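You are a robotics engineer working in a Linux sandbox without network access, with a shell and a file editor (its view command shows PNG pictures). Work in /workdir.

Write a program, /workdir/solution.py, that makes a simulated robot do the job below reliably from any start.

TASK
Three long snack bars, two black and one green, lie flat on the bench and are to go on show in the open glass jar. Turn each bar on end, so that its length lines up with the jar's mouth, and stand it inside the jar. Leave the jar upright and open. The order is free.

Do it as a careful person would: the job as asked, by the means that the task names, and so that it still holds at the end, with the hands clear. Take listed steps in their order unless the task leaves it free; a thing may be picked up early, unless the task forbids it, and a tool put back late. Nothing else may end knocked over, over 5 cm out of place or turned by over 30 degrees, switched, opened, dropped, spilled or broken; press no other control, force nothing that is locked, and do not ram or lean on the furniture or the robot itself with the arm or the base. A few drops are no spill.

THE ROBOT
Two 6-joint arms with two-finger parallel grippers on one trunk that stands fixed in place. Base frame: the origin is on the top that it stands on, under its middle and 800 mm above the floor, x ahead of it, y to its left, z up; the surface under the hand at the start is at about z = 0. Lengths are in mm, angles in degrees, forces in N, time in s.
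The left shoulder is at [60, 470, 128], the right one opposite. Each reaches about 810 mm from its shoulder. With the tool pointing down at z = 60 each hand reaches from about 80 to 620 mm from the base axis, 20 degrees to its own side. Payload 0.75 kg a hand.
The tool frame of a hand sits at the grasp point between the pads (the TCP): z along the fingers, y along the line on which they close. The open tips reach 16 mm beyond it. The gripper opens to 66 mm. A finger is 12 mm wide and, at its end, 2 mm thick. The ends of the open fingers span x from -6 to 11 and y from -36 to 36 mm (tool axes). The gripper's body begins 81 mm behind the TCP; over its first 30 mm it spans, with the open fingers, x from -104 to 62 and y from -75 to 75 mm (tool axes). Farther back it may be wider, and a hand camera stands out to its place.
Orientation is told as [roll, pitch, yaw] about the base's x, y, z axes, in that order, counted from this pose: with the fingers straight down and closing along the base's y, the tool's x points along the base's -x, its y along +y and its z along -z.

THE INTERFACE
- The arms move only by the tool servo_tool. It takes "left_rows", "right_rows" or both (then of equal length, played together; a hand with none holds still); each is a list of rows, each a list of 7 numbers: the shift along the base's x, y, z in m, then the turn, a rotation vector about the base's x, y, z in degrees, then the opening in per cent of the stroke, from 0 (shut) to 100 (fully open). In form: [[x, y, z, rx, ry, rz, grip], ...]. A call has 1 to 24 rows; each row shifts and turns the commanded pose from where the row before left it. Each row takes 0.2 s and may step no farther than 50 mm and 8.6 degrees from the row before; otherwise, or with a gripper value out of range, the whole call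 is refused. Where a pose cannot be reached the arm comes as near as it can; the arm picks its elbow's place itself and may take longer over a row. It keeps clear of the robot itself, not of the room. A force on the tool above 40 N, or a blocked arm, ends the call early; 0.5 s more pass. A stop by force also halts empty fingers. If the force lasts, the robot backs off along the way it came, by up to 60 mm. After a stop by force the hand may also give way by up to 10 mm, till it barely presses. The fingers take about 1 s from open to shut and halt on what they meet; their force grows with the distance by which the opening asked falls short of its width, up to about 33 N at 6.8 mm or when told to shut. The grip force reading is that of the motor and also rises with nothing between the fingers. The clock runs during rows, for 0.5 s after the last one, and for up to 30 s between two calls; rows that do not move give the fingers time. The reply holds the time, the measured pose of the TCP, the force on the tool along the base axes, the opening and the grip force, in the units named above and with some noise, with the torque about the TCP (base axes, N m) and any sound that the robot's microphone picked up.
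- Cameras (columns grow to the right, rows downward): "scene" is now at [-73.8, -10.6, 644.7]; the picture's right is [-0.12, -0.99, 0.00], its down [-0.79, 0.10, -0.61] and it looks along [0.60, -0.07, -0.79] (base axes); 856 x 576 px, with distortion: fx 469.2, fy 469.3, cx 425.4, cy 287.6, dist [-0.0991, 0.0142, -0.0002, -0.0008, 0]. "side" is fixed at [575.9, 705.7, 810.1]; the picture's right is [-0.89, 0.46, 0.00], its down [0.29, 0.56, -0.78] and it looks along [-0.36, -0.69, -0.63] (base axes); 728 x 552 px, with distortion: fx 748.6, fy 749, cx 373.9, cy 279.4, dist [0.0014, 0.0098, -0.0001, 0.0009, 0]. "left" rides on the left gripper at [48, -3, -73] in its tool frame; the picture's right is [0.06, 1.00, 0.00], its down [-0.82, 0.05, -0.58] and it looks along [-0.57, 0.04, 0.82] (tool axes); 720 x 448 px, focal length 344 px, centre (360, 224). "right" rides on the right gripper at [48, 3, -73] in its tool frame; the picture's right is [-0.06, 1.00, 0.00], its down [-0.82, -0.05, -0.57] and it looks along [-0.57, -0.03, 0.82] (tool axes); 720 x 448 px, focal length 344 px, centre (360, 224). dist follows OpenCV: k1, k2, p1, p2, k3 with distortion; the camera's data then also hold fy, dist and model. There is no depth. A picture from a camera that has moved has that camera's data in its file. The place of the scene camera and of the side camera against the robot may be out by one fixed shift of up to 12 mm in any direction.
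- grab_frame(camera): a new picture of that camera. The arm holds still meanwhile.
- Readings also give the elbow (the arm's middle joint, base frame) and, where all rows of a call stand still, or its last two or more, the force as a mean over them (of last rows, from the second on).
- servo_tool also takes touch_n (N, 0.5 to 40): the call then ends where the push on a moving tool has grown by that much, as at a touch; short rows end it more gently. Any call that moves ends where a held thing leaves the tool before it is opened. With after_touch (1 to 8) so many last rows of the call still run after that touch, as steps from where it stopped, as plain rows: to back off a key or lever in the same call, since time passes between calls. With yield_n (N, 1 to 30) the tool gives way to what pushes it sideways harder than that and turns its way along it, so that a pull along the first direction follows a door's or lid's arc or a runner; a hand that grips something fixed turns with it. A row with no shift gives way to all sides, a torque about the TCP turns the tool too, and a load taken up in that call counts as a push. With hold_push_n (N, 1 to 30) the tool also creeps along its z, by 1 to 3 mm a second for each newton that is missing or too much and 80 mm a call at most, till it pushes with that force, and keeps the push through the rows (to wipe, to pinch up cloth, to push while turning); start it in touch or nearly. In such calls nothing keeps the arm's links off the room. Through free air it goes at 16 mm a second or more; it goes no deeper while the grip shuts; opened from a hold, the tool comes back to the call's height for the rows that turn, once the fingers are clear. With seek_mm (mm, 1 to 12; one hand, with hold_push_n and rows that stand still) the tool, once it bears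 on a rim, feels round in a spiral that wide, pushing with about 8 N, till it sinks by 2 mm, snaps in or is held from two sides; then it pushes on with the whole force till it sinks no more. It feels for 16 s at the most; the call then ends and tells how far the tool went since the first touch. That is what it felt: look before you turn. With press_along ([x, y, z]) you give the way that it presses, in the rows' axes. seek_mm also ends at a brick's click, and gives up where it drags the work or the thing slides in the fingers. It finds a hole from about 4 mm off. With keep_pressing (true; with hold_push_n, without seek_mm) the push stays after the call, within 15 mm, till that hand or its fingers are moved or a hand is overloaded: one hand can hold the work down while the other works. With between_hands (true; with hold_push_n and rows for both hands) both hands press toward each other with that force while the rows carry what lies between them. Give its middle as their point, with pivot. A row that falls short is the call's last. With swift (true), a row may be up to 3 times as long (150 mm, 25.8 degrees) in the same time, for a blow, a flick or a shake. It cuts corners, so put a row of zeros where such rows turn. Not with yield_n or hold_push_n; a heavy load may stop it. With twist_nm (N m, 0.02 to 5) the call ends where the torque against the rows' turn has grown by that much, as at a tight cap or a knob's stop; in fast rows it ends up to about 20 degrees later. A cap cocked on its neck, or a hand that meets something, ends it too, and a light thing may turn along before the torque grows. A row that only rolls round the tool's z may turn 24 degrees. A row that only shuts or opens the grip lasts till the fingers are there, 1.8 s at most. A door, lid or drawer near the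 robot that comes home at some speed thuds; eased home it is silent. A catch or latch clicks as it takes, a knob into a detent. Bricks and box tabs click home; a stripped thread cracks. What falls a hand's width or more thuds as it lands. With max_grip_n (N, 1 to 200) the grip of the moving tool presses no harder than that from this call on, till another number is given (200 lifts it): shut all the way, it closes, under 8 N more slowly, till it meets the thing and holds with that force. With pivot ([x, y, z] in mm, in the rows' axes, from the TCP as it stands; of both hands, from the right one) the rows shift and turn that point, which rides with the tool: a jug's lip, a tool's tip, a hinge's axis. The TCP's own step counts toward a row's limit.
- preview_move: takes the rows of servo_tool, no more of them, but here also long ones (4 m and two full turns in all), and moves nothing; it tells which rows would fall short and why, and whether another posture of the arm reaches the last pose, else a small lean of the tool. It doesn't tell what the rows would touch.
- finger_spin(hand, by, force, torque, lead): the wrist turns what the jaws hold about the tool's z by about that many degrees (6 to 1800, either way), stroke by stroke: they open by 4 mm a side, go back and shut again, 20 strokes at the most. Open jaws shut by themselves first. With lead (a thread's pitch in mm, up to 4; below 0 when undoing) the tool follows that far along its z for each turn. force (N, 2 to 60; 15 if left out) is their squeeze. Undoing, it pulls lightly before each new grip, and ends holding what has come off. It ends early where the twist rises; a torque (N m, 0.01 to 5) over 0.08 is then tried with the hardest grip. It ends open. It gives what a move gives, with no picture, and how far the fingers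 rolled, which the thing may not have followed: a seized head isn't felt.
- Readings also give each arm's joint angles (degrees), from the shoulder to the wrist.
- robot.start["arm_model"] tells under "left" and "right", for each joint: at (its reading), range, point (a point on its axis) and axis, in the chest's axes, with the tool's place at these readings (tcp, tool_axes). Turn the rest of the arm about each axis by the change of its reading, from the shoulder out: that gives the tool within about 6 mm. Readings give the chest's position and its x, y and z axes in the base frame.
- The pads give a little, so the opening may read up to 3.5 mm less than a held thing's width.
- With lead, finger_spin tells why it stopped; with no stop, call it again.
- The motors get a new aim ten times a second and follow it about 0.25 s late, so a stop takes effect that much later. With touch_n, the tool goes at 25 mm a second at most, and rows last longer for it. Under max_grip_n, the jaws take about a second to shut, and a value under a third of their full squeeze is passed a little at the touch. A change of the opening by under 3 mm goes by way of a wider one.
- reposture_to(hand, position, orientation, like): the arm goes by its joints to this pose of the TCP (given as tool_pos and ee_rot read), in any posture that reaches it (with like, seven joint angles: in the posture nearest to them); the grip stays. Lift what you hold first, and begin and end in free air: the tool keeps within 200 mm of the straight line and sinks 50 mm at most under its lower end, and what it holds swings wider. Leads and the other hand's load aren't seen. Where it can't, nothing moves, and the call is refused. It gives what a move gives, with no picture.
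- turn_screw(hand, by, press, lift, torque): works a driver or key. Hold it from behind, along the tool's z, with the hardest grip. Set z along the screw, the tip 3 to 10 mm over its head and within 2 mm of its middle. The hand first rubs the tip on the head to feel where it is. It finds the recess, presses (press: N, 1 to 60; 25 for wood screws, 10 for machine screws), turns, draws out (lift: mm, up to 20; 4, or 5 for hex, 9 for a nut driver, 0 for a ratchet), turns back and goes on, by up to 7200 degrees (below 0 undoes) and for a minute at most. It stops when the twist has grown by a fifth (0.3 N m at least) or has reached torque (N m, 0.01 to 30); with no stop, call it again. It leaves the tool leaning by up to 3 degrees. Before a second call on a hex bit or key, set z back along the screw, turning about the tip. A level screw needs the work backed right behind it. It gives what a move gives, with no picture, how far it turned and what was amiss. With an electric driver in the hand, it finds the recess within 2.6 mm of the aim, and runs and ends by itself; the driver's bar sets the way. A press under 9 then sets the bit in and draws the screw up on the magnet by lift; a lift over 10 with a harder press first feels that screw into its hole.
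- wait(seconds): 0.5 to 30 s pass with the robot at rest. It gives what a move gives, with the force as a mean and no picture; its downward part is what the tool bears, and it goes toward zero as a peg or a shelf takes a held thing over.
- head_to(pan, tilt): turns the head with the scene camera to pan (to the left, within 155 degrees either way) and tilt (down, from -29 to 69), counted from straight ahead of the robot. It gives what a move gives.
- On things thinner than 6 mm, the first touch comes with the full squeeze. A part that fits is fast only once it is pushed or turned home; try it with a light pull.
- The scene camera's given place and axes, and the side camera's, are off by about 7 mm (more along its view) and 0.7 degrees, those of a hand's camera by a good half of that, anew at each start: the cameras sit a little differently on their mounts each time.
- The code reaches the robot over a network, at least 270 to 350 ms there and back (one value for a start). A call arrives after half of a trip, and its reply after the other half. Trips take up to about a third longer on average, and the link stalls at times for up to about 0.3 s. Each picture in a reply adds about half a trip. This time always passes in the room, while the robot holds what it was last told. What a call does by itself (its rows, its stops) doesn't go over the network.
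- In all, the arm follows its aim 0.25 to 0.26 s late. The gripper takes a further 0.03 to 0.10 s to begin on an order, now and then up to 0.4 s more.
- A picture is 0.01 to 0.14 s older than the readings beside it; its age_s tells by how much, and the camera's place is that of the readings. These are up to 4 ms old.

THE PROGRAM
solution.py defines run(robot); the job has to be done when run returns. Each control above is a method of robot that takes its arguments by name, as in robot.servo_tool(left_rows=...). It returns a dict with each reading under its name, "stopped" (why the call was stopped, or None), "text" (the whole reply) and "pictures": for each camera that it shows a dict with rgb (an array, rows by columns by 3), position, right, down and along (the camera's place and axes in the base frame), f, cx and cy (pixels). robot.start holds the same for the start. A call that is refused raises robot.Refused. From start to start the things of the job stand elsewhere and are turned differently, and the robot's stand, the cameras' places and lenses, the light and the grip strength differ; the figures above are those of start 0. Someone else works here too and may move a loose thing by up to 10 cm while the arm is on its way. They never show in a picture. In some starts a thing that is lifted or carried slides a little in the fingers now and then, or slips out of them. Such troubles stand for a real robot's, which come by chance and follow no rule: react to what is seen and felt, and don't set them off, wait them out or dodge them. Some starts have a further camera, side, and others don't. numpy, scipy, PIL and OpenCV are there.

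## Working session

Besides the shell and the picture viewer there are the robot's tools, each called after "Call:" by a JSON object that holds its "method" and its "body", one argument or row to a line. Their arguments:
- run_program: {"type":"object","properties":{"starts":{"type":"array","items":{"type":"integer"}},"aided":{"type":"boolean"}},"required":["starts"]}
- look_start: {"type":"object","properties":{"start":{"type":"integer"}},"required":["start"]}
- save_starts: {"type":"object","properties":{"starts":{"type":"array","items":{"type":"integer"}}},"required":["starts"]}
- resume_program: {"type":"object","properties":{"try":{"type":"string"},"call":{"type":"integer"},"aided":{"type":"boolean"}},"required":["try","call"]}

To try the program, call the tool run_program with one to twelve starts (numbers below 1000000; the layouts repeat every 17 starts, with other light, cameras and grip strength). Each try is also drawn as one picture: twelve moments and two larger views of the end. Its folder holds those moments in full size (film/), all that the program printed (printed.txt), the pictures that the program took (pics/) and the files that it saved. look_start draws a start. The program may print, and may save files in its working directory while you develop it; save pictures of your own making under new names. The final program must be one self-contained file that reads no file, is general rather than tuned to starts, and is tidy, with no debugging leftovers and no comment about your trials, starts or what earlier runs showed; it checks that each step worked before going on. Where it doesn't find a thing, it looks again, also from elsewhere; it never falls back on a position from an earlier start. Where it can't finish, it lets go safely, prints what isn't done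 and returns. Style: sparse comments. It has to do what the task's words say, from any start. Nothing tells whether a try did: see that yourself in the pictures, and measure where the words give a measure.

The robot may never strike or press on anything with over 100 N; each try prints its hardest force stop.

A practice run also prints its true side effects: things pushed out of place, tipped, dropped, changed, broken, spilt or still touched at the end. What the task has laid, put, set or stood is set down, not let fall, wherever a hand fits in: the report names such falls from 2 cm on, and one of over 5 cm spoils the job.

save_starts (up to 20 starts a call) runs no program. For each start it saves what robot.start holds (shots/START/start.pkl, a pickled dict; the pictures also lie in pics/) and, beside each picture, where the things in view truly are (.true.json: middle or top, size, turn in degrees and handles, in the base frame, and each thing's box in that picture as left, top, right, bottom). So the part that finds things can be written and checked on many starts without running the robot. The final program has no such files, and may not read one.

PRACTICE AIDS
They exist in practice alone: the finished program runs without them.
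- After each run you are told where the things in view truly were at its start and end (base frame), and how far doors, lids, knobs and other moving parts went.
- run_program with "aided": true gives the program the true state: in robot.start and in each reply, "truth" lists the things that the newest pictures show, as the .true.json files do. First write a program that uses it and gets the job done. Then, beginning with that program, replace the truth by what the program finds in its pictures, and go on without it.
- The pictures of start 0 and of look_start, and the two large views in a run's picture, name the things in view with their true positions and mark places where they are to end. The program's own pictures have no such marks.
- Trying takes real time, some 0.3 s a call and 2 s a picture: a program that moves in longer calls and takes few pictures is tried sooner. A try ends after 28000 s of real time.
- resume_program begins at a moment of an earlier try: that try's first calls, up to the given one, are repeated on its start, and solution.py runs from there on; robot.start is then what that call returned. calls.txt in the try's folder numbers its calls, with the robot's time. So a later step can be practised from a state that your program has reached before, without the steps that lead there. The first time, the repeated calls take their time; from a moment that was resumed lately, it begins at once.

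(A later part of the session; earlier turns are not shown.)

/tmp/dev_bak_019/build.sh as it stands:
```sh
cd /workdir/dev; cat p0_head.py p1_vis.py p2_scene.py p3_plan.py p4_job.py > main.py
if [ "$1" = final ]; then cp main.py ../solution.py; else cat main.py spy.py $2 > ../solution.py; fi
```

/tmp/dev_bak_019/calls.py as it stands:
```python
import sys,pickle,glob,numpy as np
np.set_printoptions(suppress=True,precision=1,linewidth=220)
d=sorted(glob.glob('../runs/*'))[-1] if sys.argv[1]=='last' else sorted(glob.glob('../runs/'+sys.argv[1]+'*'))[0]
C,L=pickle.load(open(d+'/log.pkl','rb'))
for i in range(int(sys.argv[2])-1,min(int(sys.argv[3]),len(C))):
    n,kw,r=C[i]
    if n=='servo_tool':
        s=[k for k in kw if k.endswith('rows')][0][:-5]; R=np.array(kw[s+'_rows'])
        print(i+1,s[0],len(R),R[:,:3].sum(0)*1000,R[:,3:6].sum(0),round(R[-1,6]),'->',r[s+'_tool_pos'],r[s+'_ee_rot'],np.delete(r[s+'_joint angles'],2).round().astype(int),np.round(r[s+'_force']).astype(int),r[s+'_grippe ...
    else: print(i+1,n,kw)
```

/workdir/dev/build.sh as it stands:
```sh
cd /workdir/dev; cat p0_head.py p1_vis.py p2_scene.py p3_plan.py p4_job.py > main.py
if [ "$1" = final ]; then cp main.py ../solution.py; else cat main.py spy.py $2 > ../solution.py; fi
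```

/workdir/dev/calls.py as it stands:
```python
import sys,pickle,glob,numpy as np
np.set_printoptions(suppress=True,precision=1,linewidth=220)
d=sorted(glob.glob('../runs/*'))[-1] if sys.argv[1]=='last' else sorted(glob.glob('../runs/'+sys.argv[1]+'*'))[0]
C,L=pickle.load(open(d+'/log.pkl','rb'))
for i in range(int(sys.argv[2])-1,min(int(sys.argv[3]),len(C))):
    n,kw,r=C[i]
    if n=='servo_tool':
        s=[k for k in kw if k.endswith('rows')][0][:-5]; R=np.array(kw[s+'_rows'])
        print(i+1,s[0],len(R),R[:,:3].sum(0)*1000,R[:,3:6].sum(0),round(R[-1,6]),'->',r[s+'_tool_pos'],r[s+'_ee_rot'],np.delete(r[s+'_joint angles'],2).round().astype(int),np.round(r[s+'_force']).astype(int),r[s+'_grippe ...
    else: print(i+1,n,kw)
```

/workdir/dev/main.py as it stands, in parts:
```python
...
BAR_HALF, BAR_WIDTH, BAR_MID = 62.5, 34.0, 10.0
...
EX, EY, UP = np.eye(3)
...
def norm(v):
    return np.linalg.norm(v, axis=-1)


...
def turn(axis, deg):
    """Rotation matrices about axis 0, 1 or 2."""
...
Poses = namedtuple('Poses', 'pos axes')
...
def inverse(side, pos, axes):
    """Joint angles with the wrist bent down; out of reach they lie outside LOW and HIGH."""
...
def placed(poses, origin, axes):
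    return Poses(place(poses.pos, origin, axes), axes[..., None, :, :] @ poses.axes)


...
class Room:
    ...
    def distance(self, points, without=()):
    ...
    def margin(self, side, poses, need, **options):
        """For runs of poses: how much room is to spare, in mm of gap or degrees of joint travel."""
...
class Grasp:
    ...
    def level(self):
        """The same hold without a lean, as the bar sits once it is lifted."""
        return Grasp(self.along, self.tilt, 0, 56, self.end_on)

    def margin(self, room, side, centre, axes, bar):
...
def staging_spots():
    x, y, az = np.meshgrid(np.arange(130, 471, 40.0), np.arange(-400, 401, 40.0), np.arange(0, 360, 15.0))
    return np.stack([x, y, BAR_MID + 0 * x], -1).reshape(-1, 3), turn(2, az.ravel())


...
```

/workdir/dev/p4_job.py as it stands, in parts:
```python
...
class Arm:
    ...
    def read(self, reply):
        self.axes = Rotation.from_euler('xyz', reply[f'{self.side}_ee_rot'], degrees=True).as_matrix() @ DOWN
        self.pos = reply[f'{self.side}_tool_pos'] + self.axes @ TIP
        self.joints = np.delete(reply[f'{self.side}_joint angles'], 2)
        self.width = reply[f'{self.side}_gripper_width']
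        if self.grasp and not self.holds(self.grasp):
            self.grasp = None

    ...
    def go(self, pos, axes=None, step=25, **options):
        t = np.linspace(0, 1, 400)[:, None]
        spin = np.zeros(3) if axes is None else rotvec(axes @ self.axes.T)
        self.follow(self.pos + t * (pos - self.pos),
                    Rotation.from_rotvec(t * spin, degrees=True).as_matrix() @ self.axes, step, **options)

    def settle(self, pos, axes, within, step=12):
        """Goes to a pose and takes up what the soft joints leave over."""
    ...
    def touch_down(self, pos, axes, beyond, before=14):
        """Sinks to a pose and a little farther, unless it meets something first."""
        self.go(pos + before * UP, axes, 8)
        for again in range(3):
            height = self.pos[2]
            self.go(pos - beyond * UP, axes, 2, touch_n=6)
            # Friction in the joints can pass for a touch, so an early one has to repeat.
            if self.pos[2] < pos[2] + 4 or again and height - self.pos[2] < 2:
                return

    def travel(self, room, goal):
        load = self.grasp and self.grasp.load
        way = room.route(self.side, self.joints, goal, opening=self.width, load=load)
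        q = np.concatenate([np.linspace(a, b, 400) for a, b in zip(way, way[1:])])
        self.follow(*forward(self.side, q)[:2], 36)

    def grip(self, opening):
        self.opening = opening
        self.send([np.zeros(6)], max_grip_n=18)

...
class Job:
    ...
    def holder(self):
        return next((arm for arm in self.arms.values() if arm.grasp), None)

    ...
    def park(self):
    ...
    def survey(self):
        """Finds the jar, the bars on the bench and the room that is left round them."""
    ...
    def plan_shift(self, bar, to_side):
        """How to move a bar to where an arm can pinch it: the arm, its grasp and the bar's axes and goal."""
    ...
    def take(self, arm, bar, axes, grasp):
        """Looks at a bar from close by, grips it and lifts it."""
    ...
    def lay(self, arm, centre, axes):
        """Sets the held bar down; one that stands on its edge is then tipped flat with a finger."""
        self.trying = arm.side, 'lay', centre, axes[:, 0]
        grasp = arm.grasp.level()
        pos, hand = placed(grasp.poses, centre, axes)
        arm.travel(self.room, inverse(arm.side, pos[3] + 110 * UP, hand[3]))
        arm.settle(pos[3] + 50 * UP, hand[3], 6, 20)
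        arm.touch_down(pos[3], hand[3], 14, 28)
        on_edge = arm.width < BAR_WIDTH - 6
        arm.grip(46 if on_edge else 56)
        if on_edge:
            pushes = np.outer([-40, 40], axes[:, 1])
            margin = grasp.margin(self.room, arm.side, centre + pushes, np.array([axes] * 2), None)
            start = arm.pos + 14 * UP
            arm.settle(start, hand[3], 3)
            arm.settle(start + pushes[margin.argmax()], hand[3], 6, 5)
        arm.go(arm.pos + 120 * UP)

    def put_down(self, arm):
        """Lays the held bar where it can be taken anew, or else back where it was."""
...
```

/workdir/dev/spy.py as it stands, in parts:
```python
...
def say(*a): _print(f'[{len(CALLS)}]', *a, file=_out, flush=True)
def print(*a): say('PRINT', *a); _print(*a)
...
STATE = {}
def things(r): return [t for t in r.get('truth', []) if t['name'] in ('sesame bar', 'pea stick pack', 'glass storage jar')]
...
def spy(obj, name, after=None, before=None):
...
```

Call:
{"method": "resume_program", "body": {
  "try": "019_start16",
  "call": 82,
  "aided": true
}}

```text
start 16: the program ran to its end; ended at 392 s after 67 calls; force stops 0; side effects: none; picture: runs/020_start16/film.png
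truly, at the start (base frame, mm): sesame bar middle [163.0, 130.0, 10.0], turned -116.0 degrees; glass storage jar middle [179.0, 283.0, 82.0], turned 23.0 degrees; pea stick pack middle [242.0, 436.0, 10.0], turned 128.0 degrees; sesame bar middle [413.0, 103.0, 10.0], turned 2.0 degrees; power key of the label printer middle [280.0, -482.0, 89.0], slid to -0.0 (shut 0.0, open 2.0); green sweets key of the label printer middle [280.0, -520.0, 89.0], slid to -0.0 (shut 0.0, open 2.0); lid of the label printer middle [374.0, -520.0, 92.0], turned to -0.0 degrees (shut 0.0, open 105.0); purple sweets key of the label printer middle [280.0, -558.0, 89.0], slid to -0.0 (shut 0.0, open 2.0); label roll middle [372.0, -520.0, 61.0], turned -90.0 degrees; label printer middle [323.0, -520.0, 44.0], turned -90.0 degrees; shop scale tare button middle [226.0, -290.0, 64.0], slid to -0.0 (shut 0.0, open 2.0); shop scale middle [370.0, -230.0, 210.0], turned -90.0 degrees; lid middle [550.0, 320.0, 13.0], turned -90.0 degrees; label printer cord middle [609.0, -571.0, 24.0]
truly, at the end (base frame, mm): sesame bar middle [175.0, 250.0, 67.0], turned -1.0 degrees; glass storage jar middle [176.0, 283.0, 82.0], turned 23.0 degrees; pea stick pack middle [186.0, 270.0, 67.0], turned -4.0 degrees; sesame bar middle [195.0, 290.0, 67.0], turned -1.0 degrees; power key of the label printer middle [280.0, -482.0, 89.0], slid to -0.0 (shut 0.0, open 2.0); green sweets key of the label printer middle [280.0, -520.0, 89.0], slid to -0.0 (shut 0.0, open 2.0); lid of the label printer middle [374.0, -520.0, 92.0], turned to -0.0 degrees (shut 0.0, open 105.0); purple sweets key of the label printer middle [280.0, -558.0, 89.0], slid to -0.0 (shut 0.0, open 2.0); label roll middle [372.0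, -520.0, 61.0], turned -90.0 degrees; label printer middle [323.0, -520.0, 44.0], turned -90.0 degrees; shop scale tare button middle [226.0, -290.0, 64.0], slid to -0.0 (shut 0.0, open 2.0); tub with the white lid middle [606.0, 620.0, 463.0], turned -90.0 degrees; shop scale middle [370.0, -230.0, 210.0], turned -90.0 degrees; white tub lid middle [606.0, 620.0, 494.0], turned -90.0 degrees; purple tub lid middle [268.0, 730.0, 64.0], turned -90.0 degrees; tub with the purple lid middle [268.0, 730.0, 33.0], turned -90.0 degrees
truly, parts that move: power key of the label printer slides from 0 (shut) to 2 (open) mm: -0 at the start, -0 to -0 on the way, -0 at the end; green sweets key of the label printer slides from 0 (shut) to 2 (open) mm: -0 at the start, -0 to -0 on the way, -0 at the end; lid of the label printer turns from 0 (shut) to 105 (open) degrees: -0 at the start, -0 to -0 on the way, -0 at the end; purple sweets key of the label printer slides from 0 (shut) to 2 (open) mm: -0 at the start, -0 to -0 on the way, -0 at the end; shop scale tare button slides from 0 (shut) to 2 (open) mm: -0 at the start, -0 to -0 on the way, -0 at the end
the left arm stopped: stopped in row 6 (left hand): the held thing left the tool; the commanded pose is now the measured one
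```

```bash
cd /workdir/dev && cut -c1-200 ../runs/020_start16/out.txt
```

```text
[2]   find_jar [175.7 280.8   0. ] 0.91
[2]   find_bars [(0.99, 'b', [339.0, 93.0]), (0.57, 'b', [198.0, 278.0]), (0.56, 'b', [-117.0, 334.0])]
[2] SURVEY [175.7 280.8   0. ] [('b', 339, 93, 106)] inside 2
[2]   truth [('ses', [175, 250, 67], 89, 85), ('gla', [176, 283, 82], 113, 0), ('pea', [186, 270, 67], 86, 85), ('ses', [341, 94, 10], 106, 180)] 
[2] TAKE left black [339.  93.] -74 0 -5 66.0
[6]   fit_bar [ 2.3 -6.1 -1.7] [-5.4 -2.8  0.8] 1.06 
[10] STOP touch
[11]   grip 0 33.0 [332.3  88.7   5.9] [-5.1, 8.2, 0.8]
[12] LAY [330.  80.  10.] -105
[17] STOP touch
[18] STOP touch
[22]   find_jar [175.8 281.    0. ] 0.91
[22]   find_bars [(1.01, 'b', [334.0, 79.0]), (0.57, 'b', [198.0, 278.0]), (0.56, 'b', [-117.0, 334.0])]
[22] SURVEY [175.8 281.    0. ] [('b', 334, 79, 75)] inside 2
[22]   truth [('ses', [175, 250, 67], 89, 85), ('gla', [176, 283, 82], 113, 0), ('pea', [186, 270, 67], 86, 85), ('ses', [335, 80, 10], 75, 180)] 
[22] TAKE left black [334.  79.] -105
[26]   fit_bar [-5.3 14.2  7.5] [-0.2  1.1  3. ] 0.96 
[29]   fit_bar [ 1.3 -3.2 -1. ] [-1.2 -2.7 -1.1] 0.97 
[32]   grip 0 33.2 [356.4 128.3  11. ] [1.5, 0.0, 4.5]
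[33] STOP stopped in row 6 (left hand): the held thing left the tool; the commanded pose is now the measured one
[33] PRINT the left arm stopped: stopped in row 6 (left hand): the held thing left the tool; the commanded pose is now the measured one
[36]   find_jar [175.7 281.    0. ] 0.91
[36]   find_bars [(1.01, 'b', [329.0, 84.0]), (0.57, 'b', [198.0, 278.0]), (0.56, 'b', [-117.0, 334.0]), (0.45, 'b', [505.0, 700.0])]
[36] SURVEY [175.7 281.    0. ] [('b', 329, 84, 75)] inside 2
[36]   truth [('ses', [175, 250, 67], 89, 85), ('gla', [176, 283, 82], 113, 0), ('pea', [186, 270, 67], 86, 85), ('ses', [331, 86, 10], 75, 180)] 
[36] TAKE left black [329.  84.] -105
[40]   fit_bar [-5.6 14.7  7.3] [-0.4  0.9  3.1] 0.96 
[43]   fit_bar [ 1.5 -3.  -0.4] [-1.4 -2.7 -0.8] 0.96 
[46]   grip 0 33.0 [352.6 133.3  11. ] [1.5, -0.6, 3.6]
[47] STAND left 270.0
[51]   fit_jar [11.1  0.4 13.9] 0.7 [([33, -1, 67], -1, 85), ([13, 10, 67], -4, 85), ([-72, -2, 257], -1, 98)]
[51]   lean [-3.4 -1.3  0. ] 0.64
[53]   fit_jar [-2.7 -1.3 -3.4] 0.78 [([33, -1, 67], -1, 85), ([13, 10, 67], -4, 85), ([-28, 2, 249], -1, 93)]
[55]   fit_jar [-2.9  0.2 -0.1] 0.71 [([33, -1, 67], -1, 85), ([13, 10, 67], -4, 85), ([-24, -2, 174], -2, 93)]
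[58]   fit_jar [-2.2 -1.3 -1.6] 0.6 [([33, -1, 67], -1, 85), ([13, 10, 67], -4, 85), ([-21, 2, 130], -2, 99)]
[61]   released from [([33, -1, 67], -1, 85), ([13, 10, 67], -4, 85), ([-21, 2, 130], -2, 99)]
[61]   grip 39.0 39.2 [174.1 278.2 154. ] [3.6, 0.5, 6.4]
[65]   fit_jar [5.  4.6 6.1] 0.75 [([33, -1, 67], -1, 85), ([13, 10, 67], -4, 85), ([-7, 19, 67], -1, 95)]
[65]   contents {'black': 0.216, 'green': 0.094}
[67]   find_jar [175.3 280.9   0. ] 0.92
[67]   find_bars [(0.56, 'b', [-117.0, 334.0]), (0.56, 'b', [-116.0, -138.0]), (0.48, 'b', [193.0, 273.0]), (0.45, 'b', [505.0, 700.0])]
[67] SURVEY [175.3 280.9   0. ] [] inside 3
[67]   truth [('ses', [175, 250, 67], 89, 85), ('gla', [176, 283, 82], 113, 0), ('pea', [186, 270, 67], 86, 85), ('ses', [195, 290, 67], 89, 95)] [([33, -1, 67], -1, 85), ([13, 10, 67], -4, 85), ([-7,
[67] END real 342 sim [391.7]
```

```bash
cd /workdir/dev && cat > e_edge.py <<'E'
def tip_on_edge(job, colour, lean):
    for _ in range(3):
        try:
            job.park(); job.survey()
            bar = next(b for b in job.room.bars if b.colour == colour and b.centre[2] < 12)
            side, grasp, axes, (c, A) = job.plan_shift(bar, 'right' if job.room.jar[1] < 0 else 'left')
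            arm = job.arms[side]; job.take(arm, bar, axes, grasp)
            pos, hand = placed(grasp.level().poses, c, A)
            arm.travel(job.room, inverse(side, pos[3] + 110 * UP, hand[3]))
            best = max((-lean, lean), key=lambda l: job.room.margin(side, Poses(np.array([pos[3] + 25 * UP]), np.array([A @ turn(0, l) @ A.T @ hand[3]])), 0))
            H = A @ turn(0, best) @ A.T @ hand[3]
            arm.settle(pos[3] + 70 * UP, H, 5); arm.go(pos[3] + 30 * UP, H, 8); arm.go(pos[3] + 8 * UP, H, 2, touch_n=6)
            arm.grip(48); arm.go(arm.pos - 40 * arm.axes[:, 2], step=8); arm.go(arm.pos + 100 * UP)
            return
        except Trouble as t: print(t)
_repeat = Job.repeat
def _r(job, move, rounds):
    if rounds > 5:
        tip_on_edge(job, 'green', 54); tip_on_edge(job, 'black', 54); say('TIPPED')
    _repeat(job, move, rounds)
Job.repeat = _r
E
sh build.sh x e_edge.py
```

```text
(no output)
```

Call:
{"method": "run_program", "body": {
  "starts": [4,14],
  "aided": true
}}

```text
start 4: the program ran to its end; ended at 432 s after 165 calls; force stops 0; side effects: none; picture: runs/021_start4/film.png
truly, at the start (base frame, mm): sesame bar middle [176.0, -141.0, 10.0], turned 120.0 degrees; glass storage jar middle [320.0, -23.0, 82.0], turned -117.0 degrees; pea stick pack middle [278.0, 184.0, 10.0], turned -151.0 degrees; sesame bar middle [415.0, -388.0, 10.0], turned 76.0 degrees; purple tub lid middle [370.0, 367.0, 64.0], turned -90.0 degrees; green tub lid middle [230.0, 367.0, 64.0], turned -90.0 degrees; sweet scoop middle [300.0, 502.0, 21.0], turned 2.0 degrees; ink pad middle [606.0, 375.0, 438.0], turned -90.0 degrees; tub with the purple lid middle [370.0, 367.0, 33.0], turned -90.0 degrees; tub with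 the green lid middle [230.0, 367.0, 33.0], turned -90.0 degrees; tongs middle [326.0, 590.0, 15.0], turned 0.0 degrees; spray bottle middle [440.0, 750.0, 135.0], turned 0.0 degrees; steel mixing bowl middle [580.0, 397.0, 40.0], turned -90.0 degrees; tub with the white lid middle [606.0, 220.0, 463.0], turned -90.0 degrees; white tub lid middle [606.0, 220.0, 494.0], turned -90.0 degrees; top drawer middle [241.0, 548.0, -112.0], slid to 0.0 (shut 0.0, open 695.0)
truly, at the end (base frame, mm): sesame bar middle [311.0, -30.0, 66.0], turned -91.0 degrees; glass storage jar middle [323.0, -31.0, 82.0], turned -118.0 degrees; pea stick pack middle [332.0, -31.0, 66.0], turned -91.0 degrees; sesame bar middle [352.0, -32.0, 66.0], turned -91.0 degrees; ink pad middle [606.0, 375.0, 438.0], turned -90.0 degrees; purple tub lid middle [370.0, 367.0, 64.0], turned -90.0 degrees; green tub lid middle [230.0, 367.0, 64.0], turned -90.0 degrees; shop scale middle [370.0, -630.0, 210.0], turned -90.0 degrees; sweet scoop middle [300.0, 502.0, 21.0], turned 2.0 degrees; tub with the purple lid middle [370.0, 367.0, 33.0], turned -90.0 degrees; tub with the green lid middle [230.0, 367.0, 33.0], turned -90.0 degrees; tongs middle [326.0, 590.0, 15.0], turned 0.0 degrees; shop scale tare button middle [226.0, -690.0, 64.0], slid to -0.0 (shut 0.0, open 2.0); tub with the white lid middle [606.0, 220.0, 463.0], turned -90.0 degrees; spray bottle middle [440.0, 750.0, 135.0], turned 0.0 degrees; white tub lid middle [606.0, 220.0, 494.0], turned -90.0 degrees
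truly, parts that move: top drawer slides from 0 (shut) to 695 (open) mm: 0 at the start, 0 to 0 on the way, 0 at the end; shop scale tare button slides from 0 (shut) to 2 (open) mm: -0 at the start, -0 to -0 on the way, -0 at the end; second drawer slides from 0 (shut) to 695 (open) mm: 0 at the start, 0 to 0 on the way, 0 at the end; spray bottle trigger turns from 0 (shut) to 20 (open) degrees: -0 at the start, -0 to -0 on the way, -0 at the end
the black bar is not where it was

start 14: the program ran to its end; ended at 511 s after 178 calls; force stops 0; side effects: none; picture: runs/021_start14/film.png
truly, at the start (base frame, mm): sesame bar middle [177.0, 80.0, 10.0], turned -113.0 degrees; glass storage jar middle [382.0, 220.0, 82.0], turned -16.0 degrees; pea stick pack middle [113.0, 307.0, 10.0], turned -30.0 degrees; sesame bar middle [305.0, -98.0, 10.0], turned -102.0 degrees; power key of the label printer middle [280.0, -582.0, 89.0], slid to -0.0 (shut 0.0, open 2.0); green sweets key of the label printer middle [280.0, -620.0, 89.0], slid to -0.0 (shut 0.0, open 2.0); shop scale tare button middle [226.0, -390.0, 64.0], slid to -0.0 (shut 0.0, open 2.0); lid of the label printer middle [374.0, -620.0, 92.0], turned to -0.0 degrees (shut 0.0, open 105.0); shop scale middle [370.0, -330.0, 210.0], turned -90.0 degrees; purple sweets key of the label printer middle [280.0, -658.0, 89.0], slid to -0.0 (shut 0.0, open 2.0); label printer middle [323.0, -620.0, 44.0], turned -90.0 degrees; tub with the white lid middle [606.0, 520.0, 463.0], turned -90.0 degrees; purple tub lid middle [283.0, 630.0, 64.0], turned -90.0 degrees; shop scale plug middle [718.0, -480.0, 160.0], turned -90.0 degrees; lid middle [550.0, 220.0, 13.0], turned -90.0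 degrees
truly, at the end (base frame, mm): sesame bar middle [412.0, 227.0, 67.0], turned 92.0 degrees; glass storage jar middle [381.0, 227.0, 82.0], turned -14.0 degrees; pea stick pack middle [392.0, 227.0, 67.0], turned -88.0 degrees; sesame bar middle [372.0, 228.0, 67.0], turned 92.0 degrees; power key of the label printer middle [280.0, -582.0, 89.0], slid to -0.0 (shut 0.0, open 2.0); green sweets key of the label printer middle [280.0, -620.0, 89.0], slid to -0.0 (shut 0.0, open 2.0); shop scale tare button middle [226.0, -390.0, 64.0], slid to -0.0 (shut 0.0, open 2.0); lid of the label printer middle [374.0, -620.0, 92.0], turned to -0.0 degrees (shut 0.0, open 105.0); shop scale middle [370.0, -330.0, 210.0], turned -90.0 degrees; purple sweets key of the label printer middle [280.0, -658.0, 89.0], slid to -0.0 (shut 0.0, open 2.0); tub with the white lid middle [606.0, 520.0, 463.0], turned -90.0 degrees; purple tub lid middle [283.0, 630.0, 64.0], turned -90.0 degrees; label printer middle [323.0, -620.0, 44.0], turned -90.0 degrees; tub with the purple lid middle [283.0, 630.0, 33.0], turned -90.0 degrees; green tub lid middle [143.0, 630.0, 64.0], turned -90.0 degrees; tub with the green lid middle [143.0, 630.0, 33.0], turned -90.0 degrees
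truly, parts that move: power key of the label printer slides from 0 (shut) to 2 (open) mm: -0 at the start, -0 to -0 on the way, -0 at the end; green sweets key of the label printer slides from 0 (shut) to 2 (open) mm: -0 at the start, -0 to -0 on the way, -0 at the end; shop scale tare button slides from 0 (shut) to 2 (open) mm: -0 at the start, -0 to -0 on the way, -0 at the end; lid of the label printer turns from 0 (shut) to 105 (open) degrees: -0 at the start, -0 to -0 on the way, -0 at the end; purple sweets key of the label printer slides from 0 (shut) to 2 (open) mm: -0 at the start, -0 to -0 on the way, -0 at the end
the left arm does not get where it should
```

```bash
cd /workdir/dev && for s in 4 14; do grep -E "TIPPED|TAKE|LAY|PRINT|EDGE|truth|contents|settle" ../runs/021_start$s/out.txt | cut -c1-165 | head -24; done
```

```text
[3]   truth [('ses', [176, -141, 10], 30, 0), ('gla', [320, -23, 82], 153, 0), ('pea', [278, 184, 10], 119, 0), ('ses', [415, -388, 10], 166, 0)] 
[3] TAKE left green [275. 183.] -61 0 -5 66.0
[24]   truth [('ses', [176, -141, 10], 30, 0), ('gla', [324, -30, 82], 152, 0), ('pea', [277, 204, 10], 37, 0), ('ses', [415, -388, 10], 166, 0)] 
[24] TAKE right black [ 411. -385.] 166 22 -40 66.0
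[43] TIPPED
[46]   truth [('ses', [176, -141, 10], 30, 0), ('gla', [324, -30, 82], 152, 0), ('pea', [277, 204, 10], 37, 0), ('ses', [442, -366, 10], 151, 0)] 
[46] TAKE right black [ 439. -363.] -28
[53] PRINT the black bar is not where it was
[56]   truth [('ses', [176, -141, 10], 30, 0), ('gla', [324, -30, 82], 152, 0), ('pea', [277, 204, 10], 37, 0), ('ses', [493, -331, 10], 151, 0)] 
[56] TAKE right black [ 489. -329.] -28
[93]   contents {'black': 0.165, 'green': 0.0}
[96]   truth [('ses', [176, -141, 10], 30, 0), ('gla', [323, -31, 82], 152, 0), ('pea', [277, 204, 10], 37, 0), ('ses', [351, -30, 66], 1, 77)] [([28, 1, 66], 1, 77)
[96] TAKE right green [275. 204.] 37
[104]   settle [ 0.9  0.  -0. ] [-0.3 -0.2 -0.1] [-2.1, -22.8, 2.6]
[112]   settle [ 1.4 -1.3  5.9] [ 0.7  0.7 -1. ] [5.2, 24.4, 13.2]
[114]   settle [-2.6 -1.1 -2.6] [-0.6  0.8  0.8] [5.9, 24.0, 11.7]
[116]   settle [-1.3 -2.  -0.1] [-0.2 -0.3  0.6] [4.7, 21.8, 6.2]
[129]   contents {'black': 0.044, 'green': 0.202}
[132]   truth [('ses', [176, -141, 10], 30, 0), ('gla', [323, -31, 82], 152, 0), ('pea', [332, -31, 66], 179, 78), ('ses', [352, -32, 66], 179, 78)] [([9, 0, 66], -1
[132] TAKE right black [ 174. -139.] 29
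[147]   settle [ 1.3  0.  -0.1] [ 0.  -0.1  0.1] [3.7, 24.0, 13.1]
[149]   settle [-1.6 -0.1 -0.7] [0.1 0.4 0.2] [4.1, 23.4, 11.2]
[162]   contents {'black': 0.148, 'green': 0.138}
[165]   truth [('ses', [311, -30, 66], 179, 78), ('gla', [323, -31, 82], 152, 0), ('pea', [332, -31, 66], 179, 78), ('ses', [352, -32, 66], 179, 78)] [([-12, 1, 66],
[3]   truth [('ses', [177, 80, 10], 157, 0), ('gla', [382, 220, 82], 74, 0), ('pea', [113, 307, 10], 60, 0), ('ses', [305, -98, 10], 168, 0)] 
[3] TAKE left green [112. 306.] -120 0 -25 66.0
[22]   truth [('ses', [177, 80, 10], 157, 0), ('gla', [382, 220, 82], 74, 0), ('pea', [256, 239, 10], 64, 0), ('ses', [305, -98, 10], 168, 0)] 
[22] TAKE left black [306. -98.] -12 -42 32 66.0
[28]   settle [ 1.4 -1.8 -0.3] [-0.3  0.1  0.1] [-3.9, 22.8, -0.2]
[37] PRINT the left arm does not get where it should
[40]   truth [('ses', [177, 80, 10], 157, 0), ('gla', [382, 220, 82], 74, 0), ('pea', [256, 239, 10], 64, 0), ('ses', [342, 461, 334], 177, 31)] 
[40] TAKE left black [177.  79.] 157 0 -5 66.0
[57] TIPPED
[61]   truth [('ses', [247, 51, 10], 150, 0), ('gla', [382, 220, 82], 74, 0), ('pea', [256, 239, 10], 64, 0), ('ses', [368, 486, 10], 159, 0)] 
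[61] TAKE left black [247.  50.] -30
[93]   contents {'black': 0.138, 'green': 0.0}
[96]   truth [('ses', [410, 224, 66], 179, 79), ('gla', [381, 225, 82], 74, 0), ('pea', [256, 239, 10], 64, 0), ('ses', [368, 486, 10], 159, 0)] [([29, -1, 66], -1, 
[96] TAKE left green [255. 238.] -116
[124]   contents {'black': 0.06, 'green': 0.159}
[127]   truth [('ses', [412, 227, 67], 2, 82), ('gla', [381, 227, 82], 76, 0), ('pea', [392, 227, 67], 2, 82), ('ses', [368, 486, 10], 159, 0)] [([31, 0, 67], 2, 82)
[127] TAKE left black [368. 486.] -21 0 -5 66.0
[137] LAY [370. 400.  10.] 30
[146]   truth [('ses', [412, 227, 67], 2, 82), ('gla', [381, 227, 82], 76, 0), ('pea', [392, 227, 67], 2, 82), ('ses', [377, 402, 10], 32, 0)] [([31, 0, 67], 2, 82),
[146] TAKE left black [375. 400.] 32
[175]   contents {'black': 0.129, 'green': 0.112}
[178]   truth [('ses', [412, 227, 67], 2, 82), ('gla', [381, 227, 82], 76, 0), ('pea', [392, 227, 67], 2, 82), ('ses', [372, 228, 67], 2, 82)] [([31, 0, 67], 2, 82),
```

```bash
cd /workdir/dev && cat > e_edge.py <<'E'
def tip_on_edge(job, colour):
    near = None
    for k in range(6):
        try:
            job.park(); job.survey()
            if job.holder(): job.put_down(job.holder()); continue
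            if any(14 <= t['centre'][2] <= 19 and t['name'][0] == ('p' if colour == 'green' else 's') for t in things(STATE['r'])): return
            bar = min((b for b in job.room.bars if b.colour == colour), key=lambda b: abs(b.centre[1]))
            side, grasp, axes, _ = job.plan_shift(bar, 'right' if job.room.jar[1] < 0 else 'left')
            arm = job.arms[side]; job.take(arm, bar, axes, grasp)
            c, A = staging_spots(); pos, hand = placed(grasp.level().poses, c, A); best = None
            for lean in (-80 + 3 * k, 80 - 3 * k):
                H = A @ turn(0, lean) @ np.swapaxes(A, 1, 2) @ hand[:, 3]
                m = np.minimum(job.room.margin(side, Poses(pos[:, 3:] + np.array([[0, 0, 140], [0, 0, 66]]), np.stack([H, H], 1)), 0), job.room.distance(c) - 80)
                i = m.argmax()
                if best is None or m[i] > best[0]: best = m[i], pos[i, 3], H[i]
            _, p, H = best
            arm.travel(job.room, inverse(side, p + 140 * UP, H)); arm.go(p + 66 * UP, H, 12)
            arm.grip(44); arm.go(arm.pos - 30 * arm.axes[:, 2] + 5 * UP, step=30); arm.go(arm.pos + 100 * UP)
        except Trouble as t: print(t)
_repeat = Job.repeat
def _r(job, move, rounds):
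    if rounds > 5:
        tip_on_edge(job, 'green'); tip_on_edge(job, 'black'); say('TIPPED')
    _repeat(job, move, rounds)
Job.repeat = _r
E
sh build.sh x e_edge.py
```

```text
(no output)
```

Call:
{"method": "run_program", "body": {
  "starts": [12],
  "aided": true
}}

```text
start 12: the program ran to its end; ended at 1138 s after 370 calls; force stops 0; side effects: none; picture: runs/022_start12/film.png
truly, at the start (base frame, mm): sesame bar middle [187.0, -281.0, 10.0], turned -164.0 degrees; glass storage jar middle [389.0, -143.0, 82.0], turned -52.0 degrees; pea stick pack middle [291.0, 61.0, 10.0], turned 128.0 degrees; sesame bar middle [283.0, -399.0, 10.0], turned 66.0 degrees; tongs middle [326.0, 540.0, 15.0], turned 0.0 degrees; sweet scoop middle [300.0, 339.0, 21.0], turned 2.0 degrees; ink pad middle [606.0, 325.0, 438.0], turned -90.0 degrees; spray bottle middle [440.0, 700.0, 135.0], turned 0.0 degrees; purple tub lid middle [370.0, 204.0, 64.0], turned -90.0 degrees; green tub lid middle [230.0, 204.0, 64.0], turned -90.0 degrees; tub with the purple lid middle [370.0, 204.0, 33.0], turned -90.0 degrees; tub with the green lid middle [230.0, 204.0, 33.0], turned -90.0 degrees; tub with the white lid middle [606.0, 170.0, 463.0], turned -90.0 degrees
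truly, at the end (base frame, mm): sesame bar middle [415.0, -140.0, 66.0], turned 92.0 degrees; glass storage jar middle [388.0, -142.0, 82.0], turned -55.0 degrees; pea stick pack middle [373.0, -139.0, 65.0], turned -87.0 degrees; sesame bar middle [395.0, -143.0, 66.0], turned -88.0 degrees; spray bottle trigger middle [403.0, 700.0, 225.0], turned to -0.0 degrees (shut 0.0, open 20.0); ink pad middle [606.0, 325.0, 438.0], turned -90.0 degrees; shop scale middle [370.0, -680.0, 210.0], turned -90.0 degrees; tongs middle [326.0, 540.0, 15.0], turned 0.0 degrees; sweet scoop middle [300.0, 339.0, 21.0], turned 2.0 degrees; spray bottle middle [440.0, 700.0, 135.0], turned 0.0 degrees; shop scale tare button middle [226.0, -740.0, 64.0], slid to -0.0 (shut 0.0, open 2.0); purple tub lid middle [370.0, 204.0, 64.0], turned -90.0 degrees; green tub lid middle [230.0, 204.0, 64.0], turned -90.0 degrees; tub with the white lid middle [606.0, 170.0, 463.0], turned -90.0 degrees; tub with the purple lid middle [370.0, 204.0, 33.0], turned -90.0 degrees; tub with the green lid middle [230.0, 204.0, 33.0], turned -90.0 degrees
truly, parts that move: shop scale tare button slides from 0 (shut) to 2 (open) mm: -0 at the start, -0 to -0 on the way, -0 at the end; spray bottle trigger turns from 0 (shut) to 20 (open) degrees: -0 at the start, -0 to -0 on the way, -0 at the end; top drawer slides from 0 (shut) to 695 (open) mm: 0 at the start, 0 to 0 on the way, 0 at the end
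the fingers missed the green bar
the fingers missed the green bar
the fingers missed the black bar
```

```bash
cd /workdir/dev && grep -E "TIPPED|TAKE|LAY|PRINT|EDGE|truth|contents" ../runs/022_start12/out.txt | cut -c1-145 | head -64
```

```text
[3]   truth [('ses', [187, -281, 10], 106, 0), ('gla', [389, -143, 82], 38, 0), ('pea', [291, 61, 10], 38, 0), ('ses', [283, -399, 10], 156, 0)] 
[3] TAKE left green [288.  60.] 38 0 -5 66.0
[13] PRINT the fingers missed the green bar
[16]   truth [('ses', [187, -281, 10], 106, 0), ('gla', [389, -143, 82], 38, 0), ('pea', [208, 59, 10], 33, 0), ('ses', [283, -399, 10], 156, 0)]
[16] TAKE left green [206.  59.] 34 0 -5 66.0
[33]   truth [('ses', [187, -281, 10], 106, 0), ('gla', [389, -143, 82], 38, 0), ('pea', [268, -20, 10], 36, 0), ('ses', [283, -399, 10], 156, 0)
[33] TAKE right green [265. -21.] 36 0 -5 66.0
[50]   truth [('ses', [187, -281, 10], 106, 0), ('gla', [389, -143, 82], 38, 0), ('pea', [307, 24, 10], 153, 0), ('ses', [283, -399, 10], 156, 0)
[50] TAKE left green [304.  24.] 153 0 -5 66.0
[63] PRINT the fingers missed the green bar
[67]   truth [('ses', [187, -281, 10], 106, 0), ('gla', [389, -143, 82], 38, 0), ('pea', [307, 24, 10], 153, 0), ('ses', [283, -399, 10], 156, 0)
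[67] TAKE left green [303.  24.] 153 0 -5 66.0
[90]   truth [('ses', [187, -281, 10], 106, 0), ('gla', [389, -143, 82], 38, 0), ('pea', [332, -27, 10], 97, 180), ('ses', [283, -399, 10], 156, 
[90] TAKE left green [329. -28.] 97 0 -25 66.0
[106]   truth [('ses', [187, -281, 10], 106, 0), ('gla', [389, -143, 82], 38, 0), ('pea', [215, -104, 10], 130, 0), ('ses', [283, -399, 10], 156,
[106] TAKE right black [ 185. -280.] 106 0 -5 66.0
[123]   truth [('ses', [470, -373, 10], 35, 0), ('gla', [389, -143, 82], 38, 0), ('pea', [215, -104, 10], 130, 0), ('ses', [283, -399, 10], 156, 
[123] TAKE right black [ 462. -369.] 34 -42 15 66.0
[142]   truth [('ses', [466, -347, 10], 82, 0), ('gla', [389, -143, 82], 38, 0), ('pea', [215, -104, 10], 130, 0), ('ses', [283, -399, 10], 156, 
[142] TAKE right black [ 460. -344.] 82 0 -5 66.0
[154] PRINT the fingers missed the black bar
[157]   truth [('ses', [478, -351, 10], 79, 0), ('gla', [389, -143, 82], 38, 0), ('pea', [215, -104, 10], 130, 0), ('ses', [283, -399, 10], 156, 
[157] TAKE right black [ 471. -348.] -101 -22 -25 66.0
[177]   truth [('ses', [461, -393, 10], 5, 0), ('gla', [389, -143, 82], 38, 0), ('pea', [215, -104, 10], 130, 0), ('ses', [283, -399, 10], 156, 0
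[177] TAKE right black [ 454. -389.] 5 -22 15 66.0
[194]   truth [('ses', [449, -372, 10], 61, 180), ('gla', [389, -143, 82], 38, 0), ('pea', [215, -104, 10], 130, 0), ('ses', [283, -399, 10], 156
[194] TAKE right black [ 443. -369.] -118 -42 -25 66.0
[210] TIPPED
[212]   truth [('ses', [480, -360, 10], 111, 180), ('gla', [389, -143, 82], 38, 0), ('pea', [215, -104, 10], 130, 0), ('ses', [283, -399, 10], 15
[212] TAKE right black [ 473. -357.] 112 0 -25 66.0
[222] LAY [ 450. -320.   10.] 165
[233]   truth [] 
[233] TAKE right black [ 450. -312.] -11
[265]   contents {'black': 0.156, 'green': 0.0}
[268]   truth [('ses', [416, -140, 66], 4, 104), ('gla', [388, -142, 82], 37, 0), ('pea', [215, -104, 10], 130, 0), ('ses', [283, -399, 10], 156,
[268] TAKE right black [ 280. -397.] 156 0 -5 66.0
[278] LAY [ 370. -360.   10.] 135
[286]   truth [('ses', [416, -140, 66], 4, 104), ('gla', [388, -142, 82], 37, 0), ('pea', [215, -104, 10], 130, 0), ('ses', [373, -360, 10], 138,
[286] TAKE right black [ 368. -356.] -42
[314]   contents {'black': 0.207, 'green': 0.0}
[317]   truth [('ses', [415, -140, 66], 2, 103), ('gla', [388, -142, 82], 35, 0), ('pea', [215, -104, 10], 130, 0), ('ses', [395, -143, 66], 2, 7
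[317] TAKE right green [ 213. -104.] 130 0 -5 66.0
[326] LAY [250. -40.  10.] -150
[337]   truth [('ses', [415, -140, 66], 2, 103), ('gla', [388, -142, 82], 35, 0), ('pea', [253, -36, 10], 33, 0), ('ses', [395, -143, 66], 2, 77)
[337] TAKE right green [250. -36.] 33
[367]   contents {'black': 0.125, 'green': 0.182}
[370]   truth [('ses', [415, -140, 66], 2, 103), ('gla', [388, -142, 82], 35, 0), ('pea', [373, -139, 65], 3, 74), ('ses', [395, -143, 66], 2, 77
```

```bash
cd /workdir/dev && awk -F'[][]' '($2>=3&&$2<=13)||($2>=50&&$2<=64)||($2>=142&&$2<=154)||($2>=222&&$2<=233)' ../runs/022_start12/out.txt | grep -v truth | cut -c1-170; python3 calls.py 022_start12 55 63; python3 calls.py 022_start12 146 154;  grep -B9 missed ../runs/019_start9/out.txt | grep -v truth| cut -c1-150
```

```text
[3]   find_jar [ 382.2 -142.7    0. ] 0.79
[3]   find_bars [(0.99, 'b', [280.0, -396.0]), (0.96, 'b', [185.0, -280.0]), (0.96, 'g', [288.0, 60.0]), (0.56, 'b', [270.0, 376.0]), (0.56, 'b', [-116.0, 341.0])]
[3] SURVEY [ 382.2 -142.7    0. ] [('b', 280, -396, 156), ('b', 185, -280, 106), ('g', 288, 60, 38)] inside 0
[3] TAKE left green [288.  60.] 38 0 -5 66.0
[7]   fit_bar [4.8 1.  0.3] [-0.5 -0.6  0.2] 0.82 
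[10] STOP touch
[11]   grip 0 0.1 [292.4  63.    1.1] [5.4, -7.3, 0.6]
[13] PRINT the fingers missed the green bar
[50]   find_jar [ 382.2 -142.8    0. ] 0.8
[50]   find_bars [(0.99, 'b', [280.0, -397.0]), (0.96, 'b', [185.0, -280.0]), (0.95, 'g', [304.0, 24.0]), (0.56, 'b', [270.0, 376.0]), (0.56, 'b', [-116.0, 341.0])]
[50] SURVEY [ 382.2 -142.8    0. ] [('b', 280, -397, 156), ('b', 185, -280, 106), ('g', 304, 24, 153)] inside 0
[50] TAKE left green [304.  24.] 153 0 -5 66.0
[55]   fit_bar [-2.5 -3.  -1.1] [ 2.2 -0.8  0.5] 0.77 
[59] STOP touch
[60] STOP touch
[61]   grip 0 0.0 [306.3  23.5  27.7] [-3.1, 4.8, 1.3]
[63] PRINT the fingers missed the green bar
[142]   find_jar [ 382.2 -142.8   -0. ] 0.79
[142]   find_bars [(1.0, 'b', [280.0, -397.0]), (0.96, 'b', [460.0, -344.0]), (0.94, 'g', [213.0, -104.0]), (0.57, 'b', [271.0, 376.0]), (0.56, 'b', [-116.0, 341.0])]
[142] SURVEY [ 382.2 -142.8   -0. ] [('b', 280, -397, 156), ('b', 460, -344, 82), ('g', 213, -104, 130)] inside 0
[142] TAKE right black [ 460. -344.] 82 0 -5 66.0
[146]   fit_bar [-1.2 -7.9  0.6] [-3.7 -0.4 -3.2] 0.96 
[150] STOP touch
[151] STOP touch
[152]   grip 0 0.0 [ 468.5 -345.5   20.3] [-3.9, -0.9, -1.3]
[154] PRINT the fingers missed the black bar
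[222] LAY [ 450. -320.   10.] 165
[227] STOP touch
[228] STOP touch
[233]   find_jar [ 382.2 -142.7    0. ] 0.79
[233]   find_bars [(1.0, 'b', [280.0, -396.0]), (0.98, 'b', [450.0, -312.0]), (0.94, 'g', [213.0, -104.0]), (0.57, 'b', [270.0, 376.0]), (0.56, 'b', [-116.0, 341.0])]
[233] SURVEY [ 382.2 -142.7    0. ] [('b', 280, -396, 156), ('b', 450, -312, 169), ('g', 213, -104, 130)] inside 0
[233] TAKE right black [ 450. -312.] -11
55 grab_frame {'camera': 'left'}
56 l 5 [-26.3  18.  -45.9] [-0.2 -0.2  0.8] 100 -> [302.6, 29.7, 40.2] [-1.2, 3.7, 153.3] [  62   33   78   -4   67 -143] [ 10 -18  -2] 66.0   
57 l 2 [ 0.2 -2.4 13.8] [-1.7 -0.6  0.3] 100 -> [301.5, 27.0, 53.2] [0.0, 5.2, 153.9] [  63   32   78   -3   66 -142] [  9 -14  -2] 66.0   
58 l 3 [  1.3   0.3 -23.2] [ 0.1  0.2 -0.3] 100 -> [301.9, 24.7, 44.7] [1.1, 6.4, 153.5] [  63   31   80   -3   63 -143] [ 2 -8  3] 66.0   
59 l 19 [  0.9   2.6 -36.7] [1.6 0.8 0.3] 100 -> [301.9, 25.7, 40.2] [1.1, 6.2, 153.4] [  62   32   80   -3   62 -143] [-1  2 -2] 66.0 stopped in row 7 (left hand): the force on the tool changed by as much as was asked; the commanded pose now lies on the row's line, as far along as the tool got {'touch_n': 6} 
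60 l 17 [  0.9   1.6 -32.2] [1.5 0.6 0.4] 100 -> [301.5, 26.2, 41.7] [0.9, 5.9, 153.5] [  62   32   80   -3   63 -143] [-2  4 -1] 66.0 stopped in row 2 (left hand): the force on the tool changed by as much as was asked; the commanded pose now lies on the row's line, as far along as the tool got {'touch_n': 6} 
61 l 1 [0. 0. 0.] [0. 0. 0.] 0 -> [301.8, 26.0, 43.3] [0.8, 5.8, 153.5] [  62   32   80   -3   63 -143] [-3  5  1] 0.0  {'max_grip_n': 18} 
62 l 1 [ 0.  0. 14.] [0. 0. 0.] 0 -> [301.3, 27.5, 47.3] [0.3, 5.0, 153.5] [  62   32   79   -3   65 -143] [-4  6 -5] 0.0   
63 l 1 [0. 0. 0.] [0. 0. 0.] 100 -> [300.9, 28.0, 47.1] [0.2, 4.9, 153.5] [  62   32   79   -3   65 -143] [-5  6 -2] 65.6  {'max_grip_n': 18} 
146 grab_frame {'camera': 'right'}
147 r 5 [ 22.1  29.2 -38.6] [ 0.1  0.  -3.8] 100 -> [449.9, -341.7, 56.7] [-14.1, 5.3, 78.0] [ 24  13 109 -16  51 -45] [-11  -6   0] 66.0   
148 r 1 [4.9 2.8 5.7] [ 0.3 -1.  -0.2] 100 -> [455.5, -337.7, 61.9] [-15.2, 4.8, 77.4] [ 25  13 108 -17  51 -44] [-12  -6  -2] 66.0   
149 r 4 [  9.   -3.  -22.2] [0.  0.1 0.3] 100 -> [463.2, -338.8, 40.9] [-14.9, 5.1, 77.6] [ 24  16 108 -17  48 -44] [-11  -5   1] 66.0   
150 r 12 [  1.3  -1.9 -23.2] [ 0.2 -0.2  0.1] 100 -> [468.4, -338.1, 35.4] [-15.6, 4.4, 77.7] [ 24  17 108 -18  47 -44] [ 3  2 -1] 66.0 stopped in row 6 (right hand): the force on the tool changed by as much as was asked; the commanded pose now lies on the row's line, as far along as the tool got {'touch_n': 6} 
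151 r 10 [ -3.9  -2.6 -17.7] [-0.3  0.6 -0.1] 100 -> [465.8, -339.9, 34.6] [-15.1, 4.9, 77.7] [ 24  17 108 -18  47 -44] [-4 -2 -2] 66.0 stopped in row 4 (right hand): the force on the tool changed by as much as was asked; the commanded pose now lies on the row's line, as far along as the tool got {'touch_n': 6} 
152 r 1 [0. 0. 0.] [0. 0. 0.] 0 -> [465.5, -339.9, 35.4] [-15.0, 5.0, 77.8] [ 24  17 108 -18  47 -44] [-4 -1 -1] 0.0  {'max_grip_n': 18} 
153 r 1 [ 0.  0. 14.] [0. 0. 0.] 0 -> [461.9, -341.1, 38.3] [-13.8, 5.8, 77.9] [ 24  17 107 -17  50 -45] [-2  0 -8] 0.0   
154 r 1 [0. 0. 0.] [0. 0. 0.] 100 -> [462.4, -340.8, 39.1] [-13.9, 5.7, 77.9] [ 24  17 107 -17  50 -45] [ 0  0 -8] 66.0  {'max_grip_n': 18} 
[73]   find_jar [ 207.9 -109.6    0. ] 0.94
[73]   find_bars [(0.96, 'g', [391.0, 83.0]), (0.63, 'b', [264.0, -125.0]), (0.58, 'b', [-117.0, 336.0])]
[73] SURVEY [ 207.9 -109.6    0. ] [('g', 391, 83, 20)] inside 2
[73] TAKE left green [391.  83.] -160 0 -5 66.0
[78]   fit_bar [-6.8 -2.6 -3.9] [-0.1 -2.5 -4.8] 0.64
[84] STOP touch
[85] STOP touch
[86]   grip 0 0.0 [398.5  86.1  27.7] [-4.9, 5.1, -0.1]
[88] PRINT the fingers missed the green bar
```

```bash
cd /workdir/dev && python3 - <<'E'
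def sub(f,a,b):
    s=open(f).read(); assert s.count(a)==1,(f,a,s.count(a)); open(f,'w').write(s.replace(a,b))
def between(f,a,b,new):
    s=open(f).read(); i=s.index(a); j=s.index(b,i) if b else len(s); open(f,'w').write(s[:i]+new+s[j:])
between('p4_job.py',"        for again in range(3):","    def travel(",'''        self.go(pos - beyond * UP, axes, 2, touch_n=6)
        if self.pos[2] > pos[2] + 4:  # friction in the joints can pass for a light touch
            self.go(pos - beyond * UP, axes, 2, touch_n=15)

''')
between('p4_job.py',"        on_edge = arm.width","        arm.go(arm.pos + 120",'''        on_edge = arm.width < BAR_WIDTH - 3
        arm.grip(46 if on_edge else 56)
        if on_edge:
            pushes = np.outer([-38, 38], axes[:, 1])
            push = pushes[grasp.margin(self.room, arm.side, centre + pushes, np.array([axes] * 2), None).argmax()]
            start = arm.pos + 16 * UP
            for goal in (start, start + push, start - push / 6):
                arm.settle(goal, hand[3], 4, 6)
''')
E
cat > e_search.py <<'E'
_bars_in = Job.bars_in
def _b(job, view, jar, hidden=False):
    bars = _bars_in(job, view, jar, hidden)
    return [b for b in bars if hidden is not False or len(job.inside) < 1 or b.colour != 'black' or norm(b.centre - STATE.get('laid', 0)) < 30]
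Job.bars_in = _b
spy(Job, 'lay', before=lambda job, arm, c, a: STATE.update(laid=c))
def _shift(job, arm):
    if len(job.inside) == 1 and not STATE.get('shifted'):
        STATE['shifted'] = 1; job.room.jar = job.room.jar + (-30, 45, 0)
spy(Job, 'stand', before=_shift)
E
sh build.sh x e_search.py
```

```text
(no output)
```

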